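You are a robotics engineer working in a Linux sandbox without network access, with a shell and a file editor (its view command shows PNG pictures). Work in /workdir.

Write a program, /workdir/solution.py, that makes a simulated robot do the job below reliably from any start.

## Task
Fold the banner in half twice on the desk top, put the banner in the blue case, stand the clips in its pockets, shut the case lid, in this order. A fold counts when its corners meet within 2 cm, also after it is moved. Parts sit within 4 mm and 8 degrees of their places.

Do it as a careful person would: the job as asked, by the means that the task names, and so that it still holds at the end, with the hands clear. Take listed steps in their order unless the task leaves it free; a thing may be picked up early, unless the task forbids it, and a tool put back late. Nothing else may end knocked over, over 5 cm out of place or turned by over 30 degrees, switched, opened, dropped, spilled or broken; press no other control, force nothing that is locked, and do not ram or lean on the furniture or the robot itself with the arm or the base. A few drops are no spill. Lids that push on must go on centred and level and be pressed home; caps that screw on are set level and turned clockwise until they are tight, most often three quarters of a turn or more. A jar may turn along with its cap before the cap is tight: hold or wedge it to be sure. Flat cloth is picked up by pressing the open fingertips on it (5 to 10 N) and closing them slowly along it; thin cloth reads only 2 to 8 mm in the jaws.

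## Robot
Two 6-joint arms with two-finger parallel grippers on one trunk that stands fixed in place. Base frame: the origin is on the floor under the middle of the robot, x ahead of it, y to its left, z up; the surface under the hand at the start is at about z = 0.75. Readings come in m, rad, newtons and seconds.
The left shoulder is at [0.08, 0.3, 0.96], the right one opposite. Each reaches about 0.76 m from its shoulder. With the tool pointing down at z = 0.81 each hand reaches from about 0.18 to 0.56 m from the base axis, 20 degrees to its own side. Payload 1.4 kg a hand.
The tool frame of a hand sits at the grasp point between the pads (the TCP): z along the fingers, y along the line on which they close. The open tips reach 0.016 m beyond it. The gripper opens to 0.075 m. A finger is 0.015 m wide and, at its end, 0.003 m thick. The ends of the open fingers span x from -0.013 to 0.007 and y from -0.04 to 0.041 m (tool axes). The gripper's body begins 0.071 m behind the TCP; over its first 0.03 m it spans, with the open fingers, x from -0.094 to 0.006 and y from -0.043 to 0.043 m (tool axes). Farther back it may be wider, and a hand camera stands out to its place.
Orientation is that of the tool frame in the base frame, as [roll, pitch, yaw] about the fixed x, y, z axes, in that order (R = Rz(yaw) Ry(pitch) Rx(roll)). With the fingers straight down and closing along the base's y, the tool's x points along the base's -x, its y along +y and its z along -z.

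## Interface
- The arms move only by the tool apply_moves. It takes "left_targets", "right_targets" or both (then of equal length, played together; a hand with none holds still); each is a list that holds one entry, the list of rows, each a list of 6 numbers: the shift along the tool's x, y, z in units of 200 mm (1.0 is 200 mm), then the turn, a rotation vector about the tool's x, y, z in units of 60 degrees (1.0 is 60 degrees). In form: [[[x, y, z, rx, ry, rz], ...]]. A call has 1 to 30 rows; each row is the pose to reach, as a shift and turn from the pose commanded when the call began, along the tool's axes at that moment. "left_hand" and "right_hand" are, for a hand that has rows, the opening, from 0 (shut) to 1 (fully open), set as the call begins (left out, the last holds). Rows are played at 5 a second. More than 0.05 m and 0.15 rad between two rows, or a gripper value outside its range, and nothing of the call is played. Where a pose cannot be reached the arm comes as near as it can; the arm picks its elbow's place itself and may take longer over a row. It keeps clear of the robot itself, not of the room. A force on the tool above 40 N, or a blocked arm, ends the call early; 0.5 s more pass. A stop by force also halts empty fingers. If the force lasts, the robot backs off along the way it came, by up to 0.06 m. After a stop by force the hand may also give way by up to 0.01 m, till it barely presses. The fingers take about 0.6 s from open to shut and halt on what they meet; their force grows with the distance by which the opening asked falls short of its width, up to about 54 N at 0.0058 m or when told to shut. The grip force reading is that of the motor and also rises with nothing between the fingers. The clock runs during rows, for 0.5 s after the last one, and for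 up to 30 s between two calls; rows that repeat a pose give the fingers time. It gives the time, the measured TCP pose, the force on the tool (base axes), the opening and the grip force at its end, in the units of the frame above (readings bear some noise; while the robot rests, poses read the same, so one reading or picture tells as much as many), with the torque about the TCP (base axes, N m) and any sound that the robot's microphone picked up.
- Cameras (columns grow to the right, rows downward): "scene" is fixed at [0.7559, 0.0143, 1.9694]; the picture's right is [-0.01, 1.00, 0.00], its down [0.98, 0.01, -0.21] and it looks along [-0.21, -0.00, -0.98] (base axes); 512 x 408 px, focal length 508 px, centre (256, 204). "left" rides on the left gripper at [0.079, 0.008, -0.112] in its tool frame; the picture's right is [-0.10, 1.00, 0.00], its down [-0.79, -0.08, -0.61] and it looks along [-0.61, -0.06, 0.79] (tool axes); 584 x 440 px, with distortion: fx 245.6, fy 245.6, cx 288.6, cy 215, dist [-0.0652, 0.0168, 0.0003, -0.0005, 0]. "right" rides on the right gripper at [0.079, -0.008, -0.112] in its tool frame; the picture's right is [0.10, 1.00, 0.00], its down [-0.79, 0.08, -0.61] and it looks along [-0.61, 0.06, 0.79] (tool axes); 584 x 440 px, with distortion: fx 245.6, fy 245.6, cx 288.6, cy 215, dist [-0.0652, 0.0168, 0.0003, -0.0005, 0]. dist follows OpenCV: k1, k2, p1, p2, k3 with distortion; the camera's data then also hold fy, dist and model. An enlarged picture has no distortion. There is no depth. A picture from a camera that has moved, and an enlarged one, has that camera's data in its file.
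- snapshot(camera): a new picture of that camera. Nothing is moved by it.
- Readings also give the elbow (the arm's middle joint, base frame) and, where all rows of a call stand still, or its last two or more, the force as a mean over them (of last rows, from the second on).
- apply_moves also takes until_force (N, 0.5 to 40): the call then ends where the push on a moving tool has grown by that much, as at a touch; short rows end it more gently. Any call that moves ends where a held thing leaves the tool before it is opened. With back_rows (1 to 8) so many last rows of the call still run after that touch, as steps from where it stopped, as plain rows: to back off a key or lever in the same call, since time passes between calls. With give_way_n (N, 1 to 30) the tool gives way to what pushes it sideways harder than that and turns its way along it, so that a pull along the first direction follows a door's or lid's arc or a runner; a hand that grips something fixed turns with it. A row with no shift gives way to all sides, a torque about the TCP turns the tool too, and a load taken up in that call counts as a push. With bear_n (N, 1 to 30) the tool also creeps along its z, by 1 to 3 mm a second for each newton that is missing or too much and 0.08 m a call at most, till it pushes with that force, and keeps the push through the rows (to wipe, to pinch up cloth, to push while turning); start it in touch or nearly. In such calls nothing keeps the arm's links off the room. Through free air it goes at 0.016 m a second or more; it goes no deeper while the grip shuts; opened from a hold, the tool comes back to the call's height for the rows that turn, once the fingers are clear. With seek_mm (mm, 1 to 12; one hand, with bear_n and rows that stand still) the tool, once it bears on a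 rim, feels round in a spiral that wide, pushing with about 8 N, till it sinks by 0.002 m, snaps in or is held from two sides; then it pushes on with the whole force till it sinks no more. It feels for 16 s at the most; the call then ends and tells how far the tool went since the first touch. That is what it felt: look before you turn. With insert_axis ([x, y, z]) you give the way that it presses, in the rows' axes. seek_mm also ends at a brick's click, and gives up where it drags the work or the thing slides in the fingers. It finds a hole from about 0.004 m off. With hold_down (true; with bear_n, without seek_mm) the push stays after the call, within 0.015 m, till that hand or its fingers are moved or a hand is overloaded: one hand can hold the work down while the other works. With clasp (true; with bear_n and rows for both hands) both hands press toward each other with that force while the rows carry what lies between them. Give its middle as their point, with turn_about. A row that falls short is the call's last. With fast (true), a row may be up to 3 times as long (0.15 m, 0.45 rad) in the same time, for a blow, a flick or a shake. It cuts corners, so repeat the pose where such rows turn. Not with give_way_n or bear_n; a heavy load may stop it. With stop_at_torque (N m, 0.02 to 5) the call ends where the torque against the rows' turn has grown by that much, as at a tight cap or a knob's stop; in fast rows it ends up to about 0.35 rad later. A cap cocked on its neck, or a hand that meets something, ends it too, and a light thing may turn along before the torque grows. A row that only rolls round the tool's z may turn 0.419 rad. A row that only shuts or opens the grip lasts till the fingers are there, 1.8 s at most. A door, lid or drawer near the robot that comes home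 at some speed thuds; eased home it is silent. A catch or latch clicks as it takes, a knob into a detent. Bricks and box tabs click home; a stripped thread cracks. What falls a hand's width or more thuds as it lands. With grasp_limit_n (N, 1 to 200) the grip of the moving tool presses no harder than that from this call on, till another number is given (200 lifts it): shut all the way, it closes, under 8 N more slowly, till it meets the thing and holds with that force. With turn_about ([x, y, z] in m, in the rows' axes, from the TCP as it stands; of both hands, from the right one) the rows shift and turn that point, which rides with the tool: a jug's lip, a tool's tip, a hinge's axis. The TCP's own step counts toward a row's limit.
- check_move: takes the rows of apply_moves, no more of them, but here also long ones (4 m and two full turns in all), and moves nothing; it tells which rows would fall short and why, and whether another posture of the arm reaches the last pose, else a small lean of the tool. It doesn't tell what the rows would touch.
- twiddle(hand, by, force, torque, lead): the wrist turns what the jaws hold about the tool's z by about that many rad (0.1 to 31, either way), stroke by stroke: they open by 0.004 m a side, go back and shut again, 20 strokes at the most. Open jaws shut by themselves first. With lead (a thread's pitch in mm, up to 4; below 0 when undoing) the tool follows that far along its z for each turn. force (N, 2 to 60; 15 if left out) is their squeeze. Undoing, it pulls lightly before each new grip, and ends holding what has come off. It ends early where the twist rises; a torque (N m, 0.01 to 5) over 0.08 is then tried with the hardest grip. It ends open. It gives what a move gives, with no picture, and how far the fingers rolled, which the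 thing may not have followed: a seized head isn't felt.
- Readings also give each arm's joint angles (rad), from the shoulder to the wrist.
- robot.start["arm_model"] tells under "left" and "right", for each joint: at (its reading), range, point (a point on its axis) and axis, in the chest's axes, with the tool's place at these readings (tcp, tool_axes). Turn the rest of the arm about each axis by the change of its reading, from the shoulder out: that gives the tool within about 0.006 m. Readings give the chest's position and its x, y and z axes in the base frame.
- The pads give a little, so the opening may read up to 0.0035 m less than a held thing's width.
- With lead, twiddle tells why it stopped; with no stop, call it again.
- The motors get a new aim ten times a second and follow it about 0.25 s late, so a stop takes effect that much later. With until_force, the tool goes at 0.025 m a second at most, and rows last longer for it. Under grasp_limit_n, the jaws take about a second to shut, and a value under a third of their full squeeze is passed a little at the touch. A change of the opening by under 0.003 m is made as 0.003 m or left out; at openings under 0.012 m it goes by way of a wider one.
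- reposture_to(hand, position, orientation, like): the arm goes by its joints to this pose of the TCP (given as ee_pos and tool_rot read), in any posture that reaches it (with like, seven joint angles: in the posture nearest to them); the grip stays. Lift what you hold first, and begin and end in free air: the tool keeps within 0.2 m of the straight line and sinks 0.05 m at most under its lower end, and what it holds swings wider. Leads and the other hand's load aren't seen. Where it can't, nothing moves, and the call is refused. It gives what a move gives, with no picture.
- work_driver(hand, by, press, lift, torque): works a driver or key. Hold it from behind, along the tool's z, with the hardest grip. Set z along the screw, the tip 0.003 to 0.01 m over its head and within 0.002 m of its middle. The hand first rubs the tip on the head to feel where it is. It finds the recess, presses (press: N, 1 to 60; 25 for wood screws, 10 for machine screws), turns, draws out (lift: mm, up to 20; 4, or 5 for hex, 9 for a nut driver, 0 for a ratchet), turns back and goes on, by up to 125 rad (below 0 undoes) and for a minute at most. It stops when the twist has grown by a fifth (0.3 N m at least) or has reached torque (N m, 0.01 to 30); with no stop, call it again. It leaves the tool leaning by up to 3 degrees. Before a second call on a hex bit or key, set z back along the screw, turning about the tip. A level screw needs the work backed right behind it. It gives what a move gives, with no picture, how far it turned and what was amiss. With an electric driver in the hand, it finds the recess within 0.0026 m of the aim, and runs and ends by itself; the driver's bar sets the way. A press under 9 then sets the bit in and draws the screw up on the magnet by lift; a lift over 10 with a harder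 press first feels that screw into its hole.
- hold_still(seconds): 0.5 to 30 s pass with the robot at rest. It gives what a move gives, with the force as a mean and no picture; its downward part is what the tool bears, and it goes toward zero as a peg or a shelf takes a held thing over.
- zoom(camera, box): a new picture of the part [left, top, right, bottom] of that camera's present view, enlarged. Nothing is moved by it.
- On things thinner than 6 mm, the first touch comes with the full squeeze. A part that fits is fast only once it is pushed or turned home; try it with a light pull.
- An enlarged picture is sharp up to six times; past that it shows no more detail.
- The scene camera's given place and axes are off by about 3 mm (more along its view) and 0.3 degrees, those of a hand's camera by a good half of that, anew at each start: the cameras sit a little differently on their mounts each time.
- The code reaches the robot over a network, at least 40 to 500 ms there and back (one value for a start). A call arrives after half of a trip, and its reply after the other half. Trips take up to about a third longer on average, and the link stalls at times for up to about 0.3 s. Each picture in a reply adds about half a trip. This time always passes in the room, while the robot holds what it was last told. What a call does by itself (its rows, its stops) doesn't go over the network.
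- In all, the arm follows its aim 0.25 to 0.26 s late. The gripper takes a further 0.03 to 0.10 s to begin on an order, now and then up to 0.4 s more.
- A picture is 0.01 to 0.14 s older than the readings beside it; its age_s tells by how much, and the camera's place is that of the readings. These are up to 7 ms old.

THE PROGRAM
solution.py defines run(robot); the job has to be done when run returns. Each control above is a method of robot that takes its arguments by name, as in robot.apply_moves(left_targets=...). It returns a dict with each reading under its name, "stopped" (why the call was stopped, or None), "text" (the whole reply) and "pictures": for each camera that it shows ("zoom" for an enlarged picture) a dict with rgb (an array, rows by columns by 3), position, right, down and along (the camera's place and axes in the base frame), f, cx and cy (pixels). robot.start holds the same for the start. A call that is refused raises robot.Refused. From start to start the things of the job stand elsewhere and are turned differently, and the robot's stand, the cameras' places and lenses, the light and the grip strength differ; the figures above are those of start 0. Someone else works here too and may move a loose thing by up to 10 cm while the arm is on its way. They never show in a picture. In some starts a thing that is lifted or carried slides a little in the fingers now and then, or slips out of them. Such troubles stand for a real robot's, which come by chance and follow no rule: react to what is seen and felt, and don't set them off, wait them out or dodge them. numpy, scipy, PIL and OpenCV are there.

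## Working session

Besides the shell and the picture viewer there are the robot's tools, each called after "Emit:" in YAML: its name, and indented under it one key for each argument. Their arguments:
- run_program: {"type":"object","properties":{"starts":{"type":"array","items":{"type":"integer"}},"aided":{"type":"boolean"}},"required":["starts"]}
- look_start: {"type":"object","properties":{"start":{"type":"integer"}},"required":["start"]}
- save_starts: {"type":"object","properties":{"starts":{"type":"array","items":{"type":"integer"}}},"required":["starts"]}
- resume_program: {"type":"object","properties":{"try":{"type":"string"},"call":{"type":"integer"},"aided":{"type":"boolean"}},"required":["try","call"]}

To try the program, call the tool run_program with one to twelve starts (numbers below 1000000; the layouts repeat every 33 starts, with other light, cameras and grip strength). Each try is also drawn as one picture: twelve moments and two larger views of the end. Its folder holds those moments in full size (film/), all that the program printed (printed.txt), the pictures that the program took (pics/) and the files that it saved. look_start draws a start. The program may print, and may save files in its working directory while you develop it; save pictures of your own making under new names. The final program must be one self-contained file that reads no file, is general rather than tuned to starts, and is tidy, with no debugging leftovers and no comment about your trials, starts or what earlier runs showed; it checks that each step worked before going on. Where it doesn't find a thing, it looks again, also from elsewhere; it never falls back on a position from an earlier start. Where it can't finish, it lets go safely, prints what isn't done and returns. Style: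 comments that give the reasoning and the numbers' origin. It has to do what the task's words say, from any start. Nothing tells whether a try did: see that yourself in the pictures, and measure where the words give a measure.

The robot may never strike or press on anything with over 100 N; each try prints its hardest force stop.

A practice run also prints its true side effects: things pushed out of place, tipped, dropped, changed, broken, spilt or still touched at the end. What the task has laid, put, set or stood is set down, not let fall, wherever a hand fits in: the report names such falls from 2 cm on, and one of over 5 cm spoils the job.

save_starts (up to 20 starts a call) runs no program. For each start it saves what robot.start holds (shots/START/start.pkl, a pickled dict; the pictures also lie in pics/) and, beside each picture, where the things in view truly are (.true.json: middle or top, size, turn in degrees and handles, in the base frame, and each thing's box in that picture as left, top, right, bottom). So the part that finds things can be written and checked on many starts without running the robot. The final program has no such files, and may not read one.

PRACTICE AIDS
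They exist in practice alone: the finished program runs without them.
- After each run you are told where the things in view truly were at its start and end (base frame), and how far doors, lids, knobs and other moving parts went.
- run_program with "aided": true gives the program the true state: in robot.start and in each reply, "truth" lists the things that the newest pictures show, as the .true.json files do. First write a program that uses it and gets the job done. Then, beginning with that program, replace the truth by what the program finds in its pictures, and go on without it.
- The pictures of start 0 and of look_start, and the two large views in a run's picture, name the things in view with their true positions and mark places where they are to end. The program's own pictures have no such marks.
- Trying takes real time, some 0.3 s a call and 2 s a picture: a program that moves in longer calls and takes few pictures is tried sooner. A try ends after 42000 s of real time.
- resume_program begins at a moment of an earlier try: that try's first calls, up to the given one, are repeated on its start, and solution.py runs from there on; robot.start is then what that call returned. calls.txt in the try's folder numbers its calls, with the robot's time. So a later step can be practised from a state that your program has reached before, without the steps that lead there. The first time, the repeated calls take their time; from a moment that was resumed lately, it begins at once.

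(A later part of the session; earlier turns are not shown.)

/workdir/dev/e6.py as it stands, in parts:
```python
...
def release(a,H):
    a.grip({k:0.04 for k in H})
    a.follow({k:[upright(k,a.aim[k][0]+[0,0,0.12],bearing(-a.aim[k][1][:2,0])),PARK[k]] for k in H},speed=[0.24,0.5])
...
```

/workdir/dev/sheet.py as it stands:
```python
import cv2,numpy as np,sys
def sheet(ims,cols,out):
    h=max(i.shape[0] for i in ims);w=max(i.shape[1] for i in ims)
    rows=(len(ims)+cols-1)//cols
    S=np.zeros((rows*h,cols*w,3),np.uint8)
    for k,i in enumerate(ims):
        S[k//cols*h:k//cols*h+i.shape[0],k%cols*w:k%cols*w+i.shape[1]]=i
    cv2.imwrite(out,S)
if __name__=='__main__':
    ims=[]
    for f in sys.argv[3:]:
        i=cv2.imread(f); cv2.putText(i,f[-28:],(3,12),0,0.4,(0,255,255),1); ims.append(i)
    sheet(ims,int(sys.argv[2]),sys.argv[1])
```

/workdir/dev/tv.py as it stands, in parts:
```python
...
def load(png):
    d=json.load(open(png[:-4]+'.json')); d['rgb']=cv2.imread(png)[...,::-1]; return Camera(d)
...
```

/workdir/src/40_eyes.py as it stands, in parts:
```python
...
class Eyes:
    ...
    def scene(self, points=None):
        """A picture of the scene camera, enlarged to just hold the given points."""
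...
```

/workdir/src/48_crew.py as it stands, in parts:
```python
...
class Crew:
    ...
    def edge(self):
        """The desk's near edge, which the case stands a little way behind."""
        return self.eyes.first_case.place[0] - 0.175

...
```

```bash
cd /workdir; for r in 014_start15 015_start2; do cut -c1-190 runs/$r/log.txt; ls --time-style=full-iso -l runs/$r/log.txt; done; ls runs/014_start15/pics/*.png | wc -l; python3 dev/sheet.py v/a.png 4 $(ls runs/014_start15/pics/*_left.png | head -4) $(ls runs/014_start15/pics/*_right.png | head -4) $(ls runs/015_start2/pics/*_left.png | head -4)
```

```text
[114.5|773] held l [0.569 0.399 0.792] err [0 0 0] [0 0 0] F [-9.0, -3.0, 0.4] gap 0.0021 
[114.5|773] held r [0.553 0.052 0.779] err [0 0 0] [0 0 0] F [-2.5, 0.2, 1.3] gap 0.0019 
[114.5|773]   ban  [[0.402, 0.46, 0.767], [0.579, 0.386, 0.754], [0.552, 0.067, 0.77], [0.332, 0.061, 0.751]] 0.73 0.804 [192, 320, 220, 405]
[116.4|795] open35 l [0.569 0.402 0.786] err [ 0  3 -6] [ 1  0 -1] F [-5.1, -1.8, -0.4] gap 0.0351 
[116.4|795] open35 r [0.56  0.045 0.779] err [ 7 -7  0] [ 0  0 -1] F [-3.4, -0.8, 1.5] gap 0.0349 
[116.4|795]   ban  [[0.401, 0.462, 0.765], [0.578, 0.406, 0.751], [0.546, 0.072, 0.755], [0.333, 0.062, 0.751]] 0.73 0.789 [186, 335, 213, 405]
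[118.5|823] up4 l [0.576 0.404 0.829] err [ 6  5 -3] [ 1 -1 -1] F [-7.7, -0.7, 0.7] gap 0.0351 
[118.5|823] up4 r [0.561 0.045 0.803] err [  8  -6 -16] [ 0  0 -1] F [7.3, 4.4, -0.5] gap 0.0349 
[118.5|823]   ban  [[0.401, 0.462, 0.765], [0.577, 0.408, 0.751], [0.527, 0.059, 0.751], [0.333, 0.062, 0.751]] 0.73 0.783 [184, 352, 194, 405]
[120.5|834] up11 l [0.572 0.402 0.893] err [ 2  3 -9] [ 1  0 -1] F [4.2, 0.8, 1.4] gap 0.0351 
[120.5|834] up11 r [0.558 0.044 0.858] err [  6  -8 -31] [-1  1 -1] F [2.4, 1.7, -0.7] gap 0.0349 
[120.5|834]   ban  [[0.401, 0.462, 0.765], [0.577, 0.408, 0.751], [0.527, 0.059, 0.751], [0.333, 0.062, 0.751]] 0.73 0.783 [184, 352, 194, 405]
[122.3|846] open75 l [0.568 0.401 0.89 ] err [ -1   3 -12] [ 1  1 -1] F [-2.0, -1.8, -1.4] gap 0.075 
[122.3|846] open75 r [0.558 0.043 0.859] err [  6  -9 -30] [-2  1 -1] F [4.5, 2.2, -0.9] gap 0.0748 
[122.3|846]   ban  [[0.401, 0.462, 0.765], [0.577, 0.408, 0.751], [0.527, 0.059, 0.751], [0.333, 0.062, 0.751]] 0.73 0.783 [184, 352, 194, 405]
[122.3|862] wait l [0.568 0.401 0.89 ] err [ -1   3 -12] [ 1  1 -1] F [-2.0, -1.8, -1.4] gap 0.075 
[122.3|862] wait r [0.558 0.043 0.859] err [  6  -9 -30] [-2  1 -1] F [4.5, 2.2, -0.9] gap 0.0748 
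[122.3|862]   ban  [[0.401, 0.462, 0.765], [0.577, 0.408, 0.751], [0.527, 0.059, 0.751], [0.333, 0.062, 0.751]] 0.73 0.783 [184, 352, 194, 405]
-rw-r--r-- 1 agent agent 2032 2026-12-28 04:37:23.606102206 +0000 runs/014_start15/log.txt
[103.9|567] held l [0.495 0.262 0.778] err [0 0 0] [0 0 0] F [-8.9, -0.7, 2.3] gap 0.0019 
[103.9|567] held r [ 0.5   -0.048  0.783] err [0 0 0] [0 0 0] F [-4.9, -0.1, 1.0] gap 0.0022 
[103.9|567]   ban  [[0.345, 0.302, 0.751], [0.485, 0.259, 0.76], [0.516, -0.038, 0.791], [0.342, -0.032, 0.751]] 0.52 0.796 [146, 300, 178, 334]
[106.4|582] open35 l [0.493 0.269 0.778] err [-2  7  0] [1 1 0] F [-5.0, 0.7, 0.7] gap 0.0349 
[106.4|582] open35 r [ 0.505 -0.055  0.783] err [ 5 -7 -1] [-1 -1 -1] F [-9.1, -3.7, 0.7] gap 0.0352 
[106.4|582]   ban  [[0.346, 0.302, 0.751], [0.487, 0.265, 0.759], [0.532, -0.059, 0.784], [0.342, -0.032, 0.751]] 0.55 0.784 [145, 328, 194, 334]
[109.0|593] up4 l [0.491 0.269 0.806] err [ -4   7 -12] [1 2 0] F [0.2, 0.0, -2.3] gap 0.0349 
[109.0|593] up4 r [ 0.503 -0.056  0.812] err [  3  -8 -12] [-1  0 -1] F [-5.7, -3.1, -0.3] gap 0.0352 
[109.0|593]   ban  [[0.346, 0.302, 0.751], [0.487, 0.265, 0.759], [0.54, -0.076, 0.771], [0.342, -0.032, 0.751]] 0.55 0.784 [145, 345, 203, 334]
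[111.7|600] up11 l [0.5   0.267 0.88 ] err [ 5  6 -8] [1 1 0] F [8.6, -1.5, 0.1] gap 0.0349 
[111.7|600] up11 r [ 0.505 -0.055  0.877] err [  4  -7 -16] [-1  0 -1] F [-2.5, -1.8, -0.8] gap 0.0352 
[111.7|600]   ban  [[0.346, 0.302, 0.751], [0.487, 0.265, 0.759], [0.54, -0.076, 0.771], [0.342, -0.032, 0.751]] 0.55 0.784 [145, 345, 203, 334]
[114.3|606] open75 l [0.499 0.267 0.88 ] err [ 4  6 -8] [1 1 0] F [6.5, 0.5, 0.5] gap 0.0749 
[114.3|606] open75 r [ 0.503 -0.056  0.882] err [  3  -8 -11] [-1  1 -1] F [-5.4, -2.9, -1.0] gap 0.0749 
[114.3|606]   ban  [[0.346, 0.302, 0.751], [0.487, 0.265, 0.759], [0.54, -0.076, 0.771], [0.342, -0.032, 0.751]] 0.55 0.784 [145, 345, 203, 334]
[114.3|615] wait l [0.499 0.267 0.88 ] err [ 4  6 -8] [1 1 0] F [6.5, 0.5, 0.5] gap 0.0749 
[114.3|615] wait r [ 0.503 -0.056  0.882] err [  3  -8 -11] [-1  1 -1] F [-5.4, -2.9, -1.0] gap 0.0749 
[114.3|615]   ban  [[0.346, 0.302, 0.751], [0.487, 0.265, 0.759], [0.54, -0.076, 0.771], [0.342, -0.032, 0.751]] 0.55 0.784 [145, 345, 203, 334]
-rw-r--r-- 1 agent agent 2044 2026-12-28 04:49:55.473218553 +0000 runs/015_start2/log.txt
12
```

View /workdir/v/a.png

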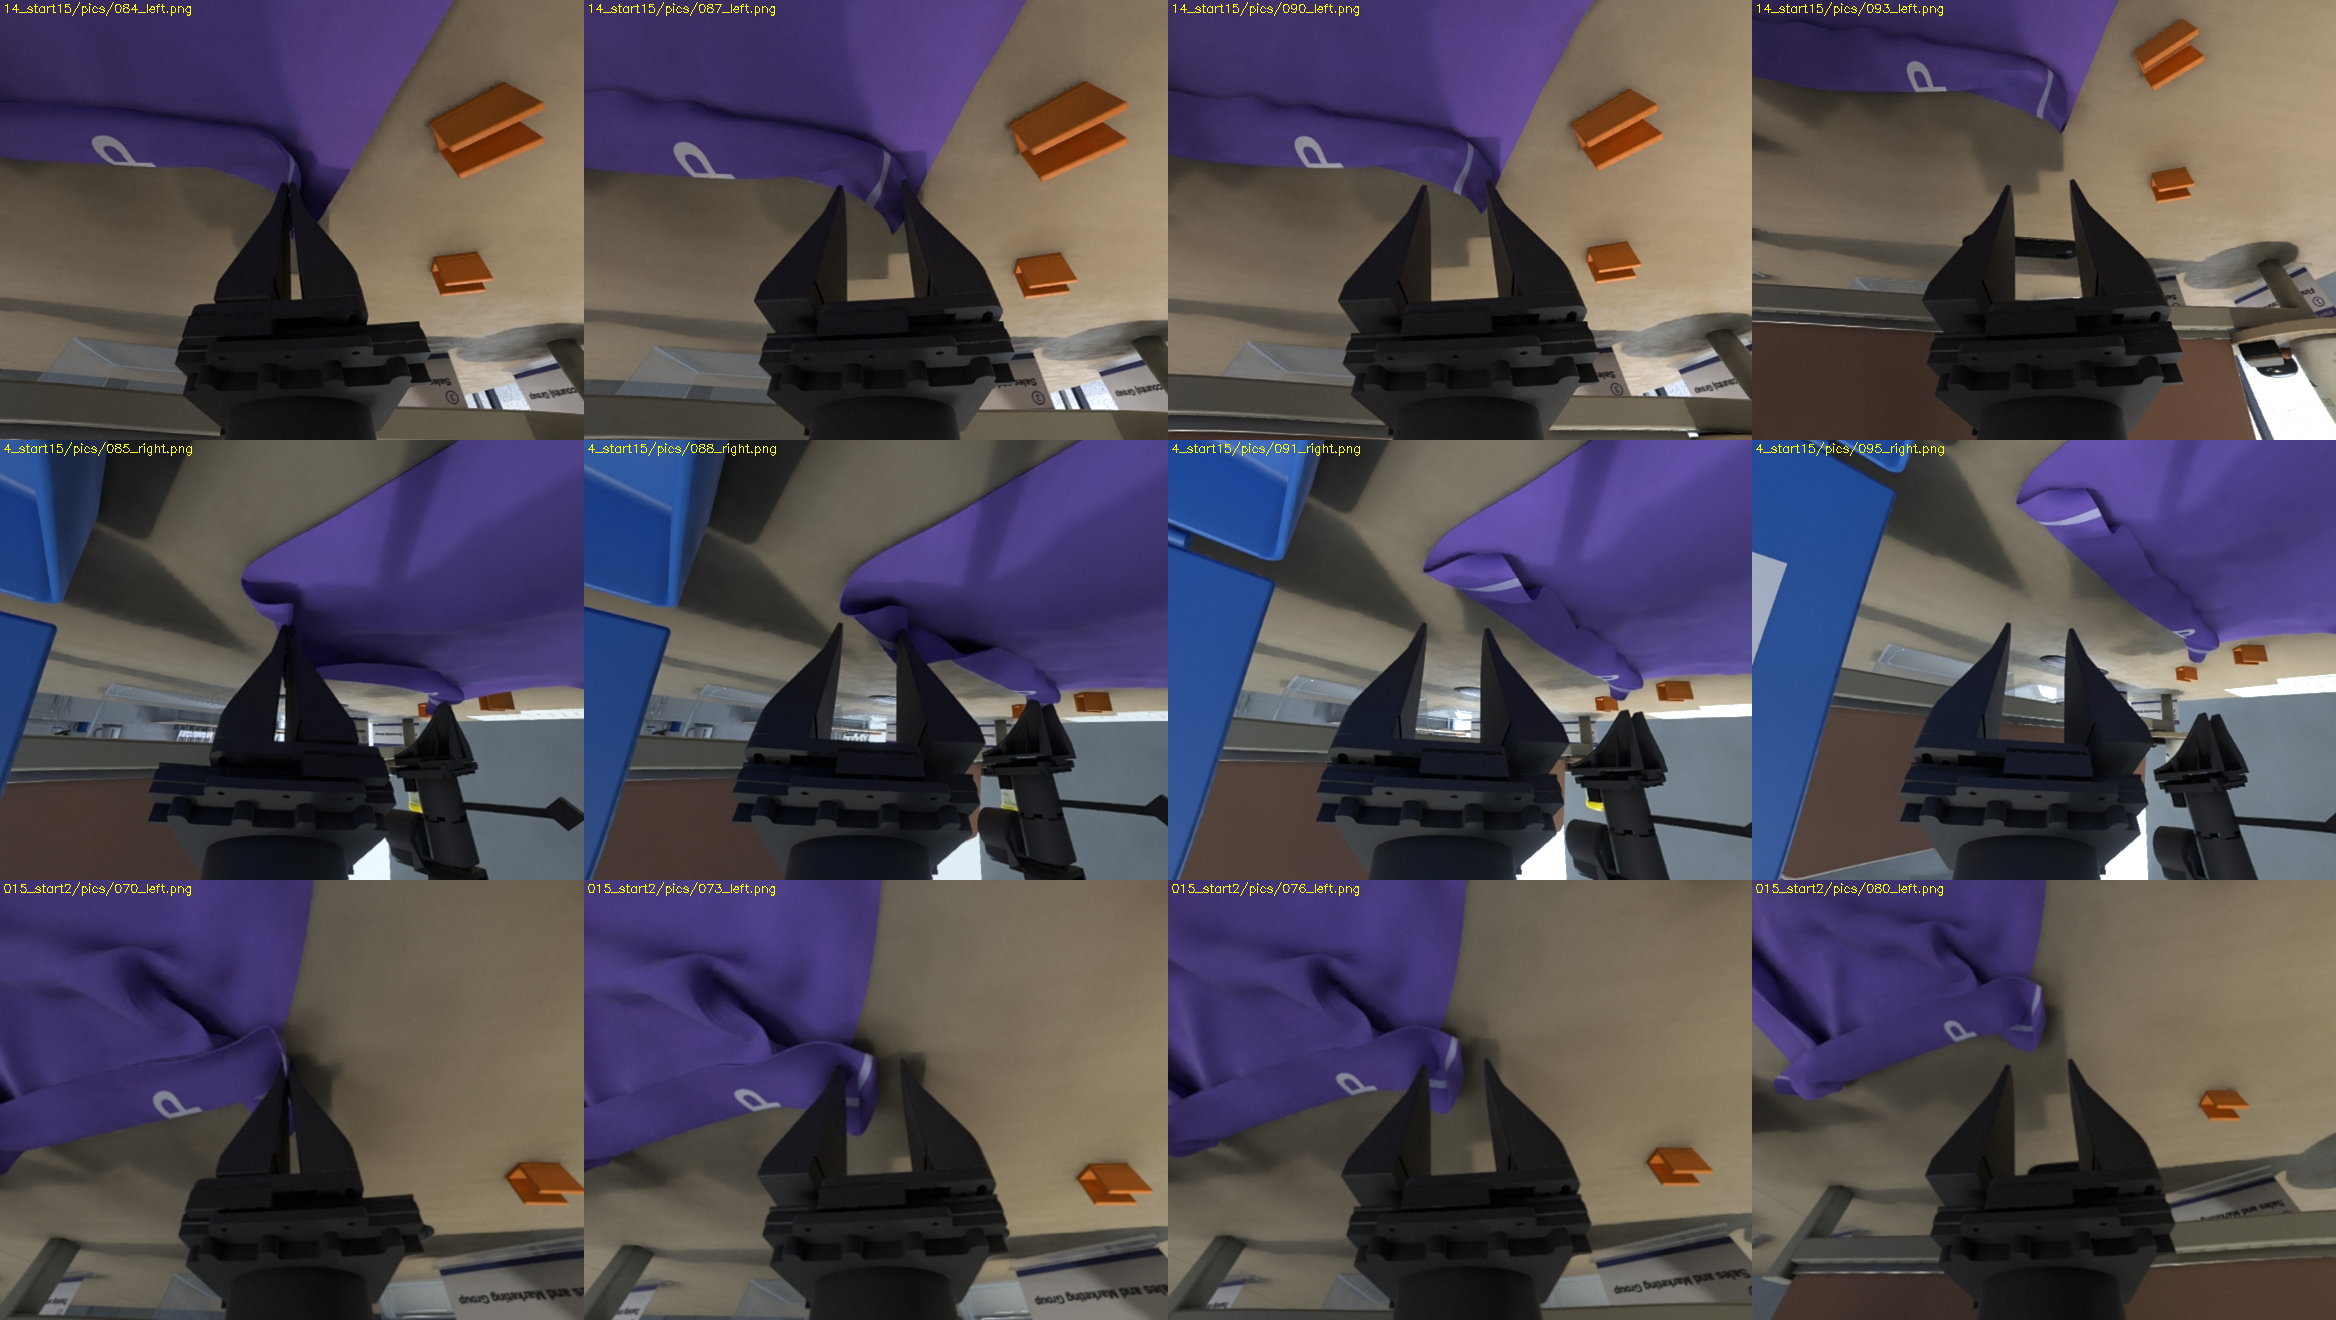

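```bash
cd /workdir
python3 - <<'P'
import cv2,numpy as np
a=cv2.imread('runs/013_start2/pics/'+sorted(__import__('os').listdir('runs/013_start2/pics'))[1]); 
import glob
f=sorted(glob.glob('runs/013_start2/pics/*scene.png')); print(f)
a=cv2.imread(f[-1]); a=cv2.resize(a[:200,60:450],None,fx=3,fy=3,interpolation=cv2.INTER_CUBIC)
a=(255*(a/255.)**0.6).astype(np.uint8)
b=cv2.imread('runs/015_start2/film/'+sorted(__import__('os').listdir('runs/015_start2/film'))[0]); print(b.shape)
b=cv2.resize(b,None,fx=600/b.shape[0],fy=600/b.shape[0]); b=(255*(b/255.)**0.6).astype(np.uint8)
cv2.imwrite('v/a.png',np.hstack([a,b]))
P
```

```text
['runs/013_start2/pics/000_scene.png', 'runs/013_start2/pics/002_scene.png']
(400, 640, 3)
```

View /workdir/v/a.png

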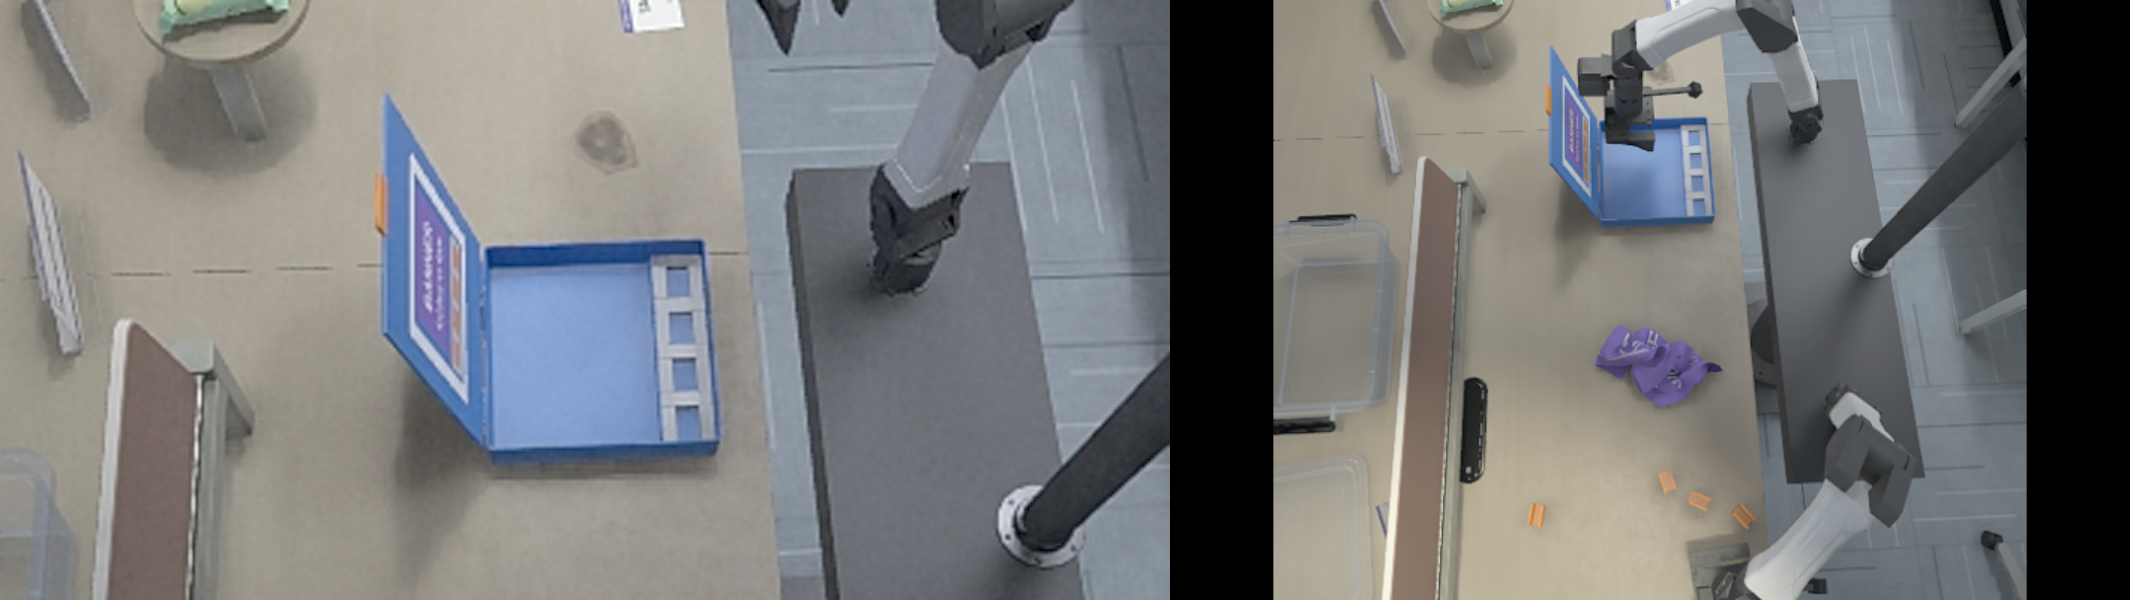

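```bash
cd /workdir; python3 - <<'P'
import json,numpy as np
c=json.load(open('runs/013_start2/pics/002_scene.json')); 
print({k:v for k,v in c.items() if k in('position','right','down','along','f','cx','cy')})
def hit(u,v,z):
    r=np.array(c['along'])+np.array(c['right'])*(u-c['cx'])/c['f']+np.array(c['down'])*(v-c['cy'])/c['f']
    return (np.array(c['position'])+r*(z-c['position'][2])/r[2]).round(3)
for name,(u,v) in dict(frontright=(795,170),backright=(1008,162),front2=(840,598),bottomfront=(786,205),armbase=(900,275),desk=(745,200)).items():
    print(name,[hit(60+u/3,v/3,z).tolist() for z in (0.75,0.85,0.89,0.92)])
P
```

```text
{'position': [0.4277, 0.4111, 1.9793], 'right': [-0.9992, 0.0401, 0.0], 'down': [0.0384, 0.9549, -0.2945], 'along': [-0.0118, -0.2943, -0.9556], 'f': 399.0, 'cx': 256.0, 'cy': 204.0}
frontright [[0.139, -0.518, 0.75], [0.163, -0.442, 0.85], [0.172, -0.412, 0.89], [0.179, -0.389, 0.92]]
backright [[-0.121, -0.519, 0.75], [-0.076, -0.443, 0.85], [-0.058, -0.413, 0.89], [-0.045, -0.39, 0.92]]
front2 [[0.14, 0.028, 0.75], [0.164, 0.059, 0.85], [0.173, 0.071, 0.89], [0.18, 0.081, 0.92]]
bottomfront [[0.154, -0.469, 0.75], [0.177, -0.397, 0.85], [0.186, -0.369, 0.89], [0.192, -0.347, 0.92]]
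armbase [[0.029, -0.367, 0.75], [0.061, -0.304, 0.85], [0.074, -0.279, 0.89], [0.084, -0.26, 0.92]]
desk [[0.203, -0.478, 0.75], [0.221, -0.406, 0.85], [0.229, -0.377, 0.89], [0.234, -0.355, 0.92]]
```

```bash
cd /workdir
python3 - <<'P'
import json
for n in range(33):
    T=json.load(open(f'shots/{n}/pics/000_scene.true.json'))['things']; c=json.load(open(f'shots/{n}/pics/000_scene.json'))
    l=[x for x in T if x['name']=='case lid'][0]; cx,cy=l['pivot'][0]-.131,l['pivot'][1]
    print(n,round(cx,3),round(cy,3),'cam',[round(v,2) for v in c['position']],round(c['f']),[(int(100*(x['centre'][0]-cx+.175)),int(100*(x['centre'][1]-cy))) for x in T if 'clip' in x['name']])
P
```

```text
0 0.435 -0.315 cam [0.76, 0.01, 1.97] 508 [(24, 80), (30, 56), (34, 64), (17, 63)]
1 0.435 -0.315 cam [0.81, 0.03, 1.94] 491 [(5, 63), (23, 59), (24, 77), (11, 75)]
2 0.385 -0.265 cam [0.43, 0.41, 1.98] 399 [(12, 72), (3, 75), (18, 68), (44, 73)]
3 0.435 -0.315 cam [0.42, -0.41, 1.92] 391 [(10, 64), (19, 60), (5, 75), (26, 65)]
4 0.485 -0.465 cam [0.56, -0.32, 2.35] 434 [(22, 56), (9, 60), (6, 73), (13, 67)]
5 0.485 -0.465 cam [0.12, -0.29, 1.94] 466 [(23, 63), (5, 54), (41, 58), (9, 79)]
6 0.435 -0.265 cam [0.81, 0.09, 1.94] 468 [(19, 58), (7, 73), (46, 61), (32, 53)]
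7 0.435 -0.315 cam [0.44, 0.44, 1.92] 403 [(4, 70), (34, 73), (3, 63), (16, 70)]
8 0.435 -0.315 cam [0.17, 0.11, 2.33] 540 [(5, 49), (32, 62), (31, 54), (13, 59)]
9 0.435 -0.315 cam [0.31, 0.01, 2.01] 341 [(40, 52), (8, 80), (1, 60), (15, 67)]
10 0.485 -0.265 cam [0.6, 0.16, 2.01] 439 [(25, 73), (23, 55), (22, 65), (12, 68)]
11 0.385 -0.265 cam [0.51, 0.06, 2.01] 474 [(4, 61), (27, 55), (35, 61), (1, 72)]
12 0.385 -0.265 cam [0.47, 0.08, 2.01] 395 [(47, 62), (20, 61), (32, 70), (5, 57)]
13 0.435 -0.115 cam [0.29, -0.07, 1.94] 308 [(15, 78), (20, 64), (4, 75), (16, 71)]
14 0.435 -0.315 cam [0.22, 0.16, 2.01] 378 [(26, 68), (24, 61), (49, 61), (6, 70)]
15 0.435 -0.165 cam [0.39, 0.54, 1.94] 357 [(25, 65), (9, 66), (39, 73), (9, 78)]
16 0.435 -0.515 cam [0.5, -0.29, 2.01] 368 [(11, 73), (3, 75), (1, 61), (17, 63)]
17 0.435 -0.515 cam [0.35, -0.26, 2.03] 353 [(5, 62), (8, 80), (28, 80), (25, 69)]
18 0.435 -0.315 cam [0.81, 0.22, 1.92] 456 [(13, 63), (22, 67), (11, 52), (7, 78)]
19 0.435 -0.315 cam [0.18, 0.31, 2.31] 495 [(15, 65), (37, 58), (9, 73), (28, 70)]
20 0.435 -0.215 cam [0.1, -0.14, 1.93] 385 [(4, 54), (26, 67), (26, 74), (8, 80)]
21 0.435 -0.315 cam [0.36, 0.32, 2.32] 527 [(25, 68), (27, 56), (11, 64), (12, 72)]
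22 0.485 -0.215 cam [0.75, 0.31, 1.96] 417 [(23, 58), (20, 64), (8, 63), (37, 60)]
23 0.385 -0.265 cam [0.5, 0.13, 2.01] 377 [(6, 61), (35, 60), (6, 74), (49, 61)]
24 0.385 -0.165 cam [0.63, 0.37, 2.32] 490 [(37, 67), (2, 56), (21, 57), (13, 66)]
25 0.385 -0.265 cam [0.33, 0.01, 2.02] 480 [(9, 73), (16, 54), (29, 59), (31, 72)]
26 0.435 -0.215 cam [0.31, 0.25, 1.99] 266 [(1, 68), (6, 77), (23, 60), (20, 67)]
27 0.435 -0.215 cam [0.43, 0.38, 1.99] 343 [(23, 69), (23, 60), (23, 77), (31, 80)]
28 0.385 -0.265 cam [0.71, 0.09, 1.97] 438 [(34, 50), (28, 68), (43, 76), (8, 76)]
29 0.485 -0.465 cam [0.09, -0.26, 1.93] 446 [(1, 66), (5, 73), (27, 76), (23, 57)]
30 0.435 -0.315 cam [0.19, 0.11, 2.0] 434 [(28, 64), (30, 75), (35, 67), (3, 54)]
31 0.435 -0.315 cam [0.68, 0.18, 2.0] 427 [(5, 50), (28, 63), (28, 70), (10, 71)]
32 0.385 -0.265 cam [0.16, 0.02, 1.99] 495 [(23, 71), (14, 51), (22, 63), (38, 68)]
```

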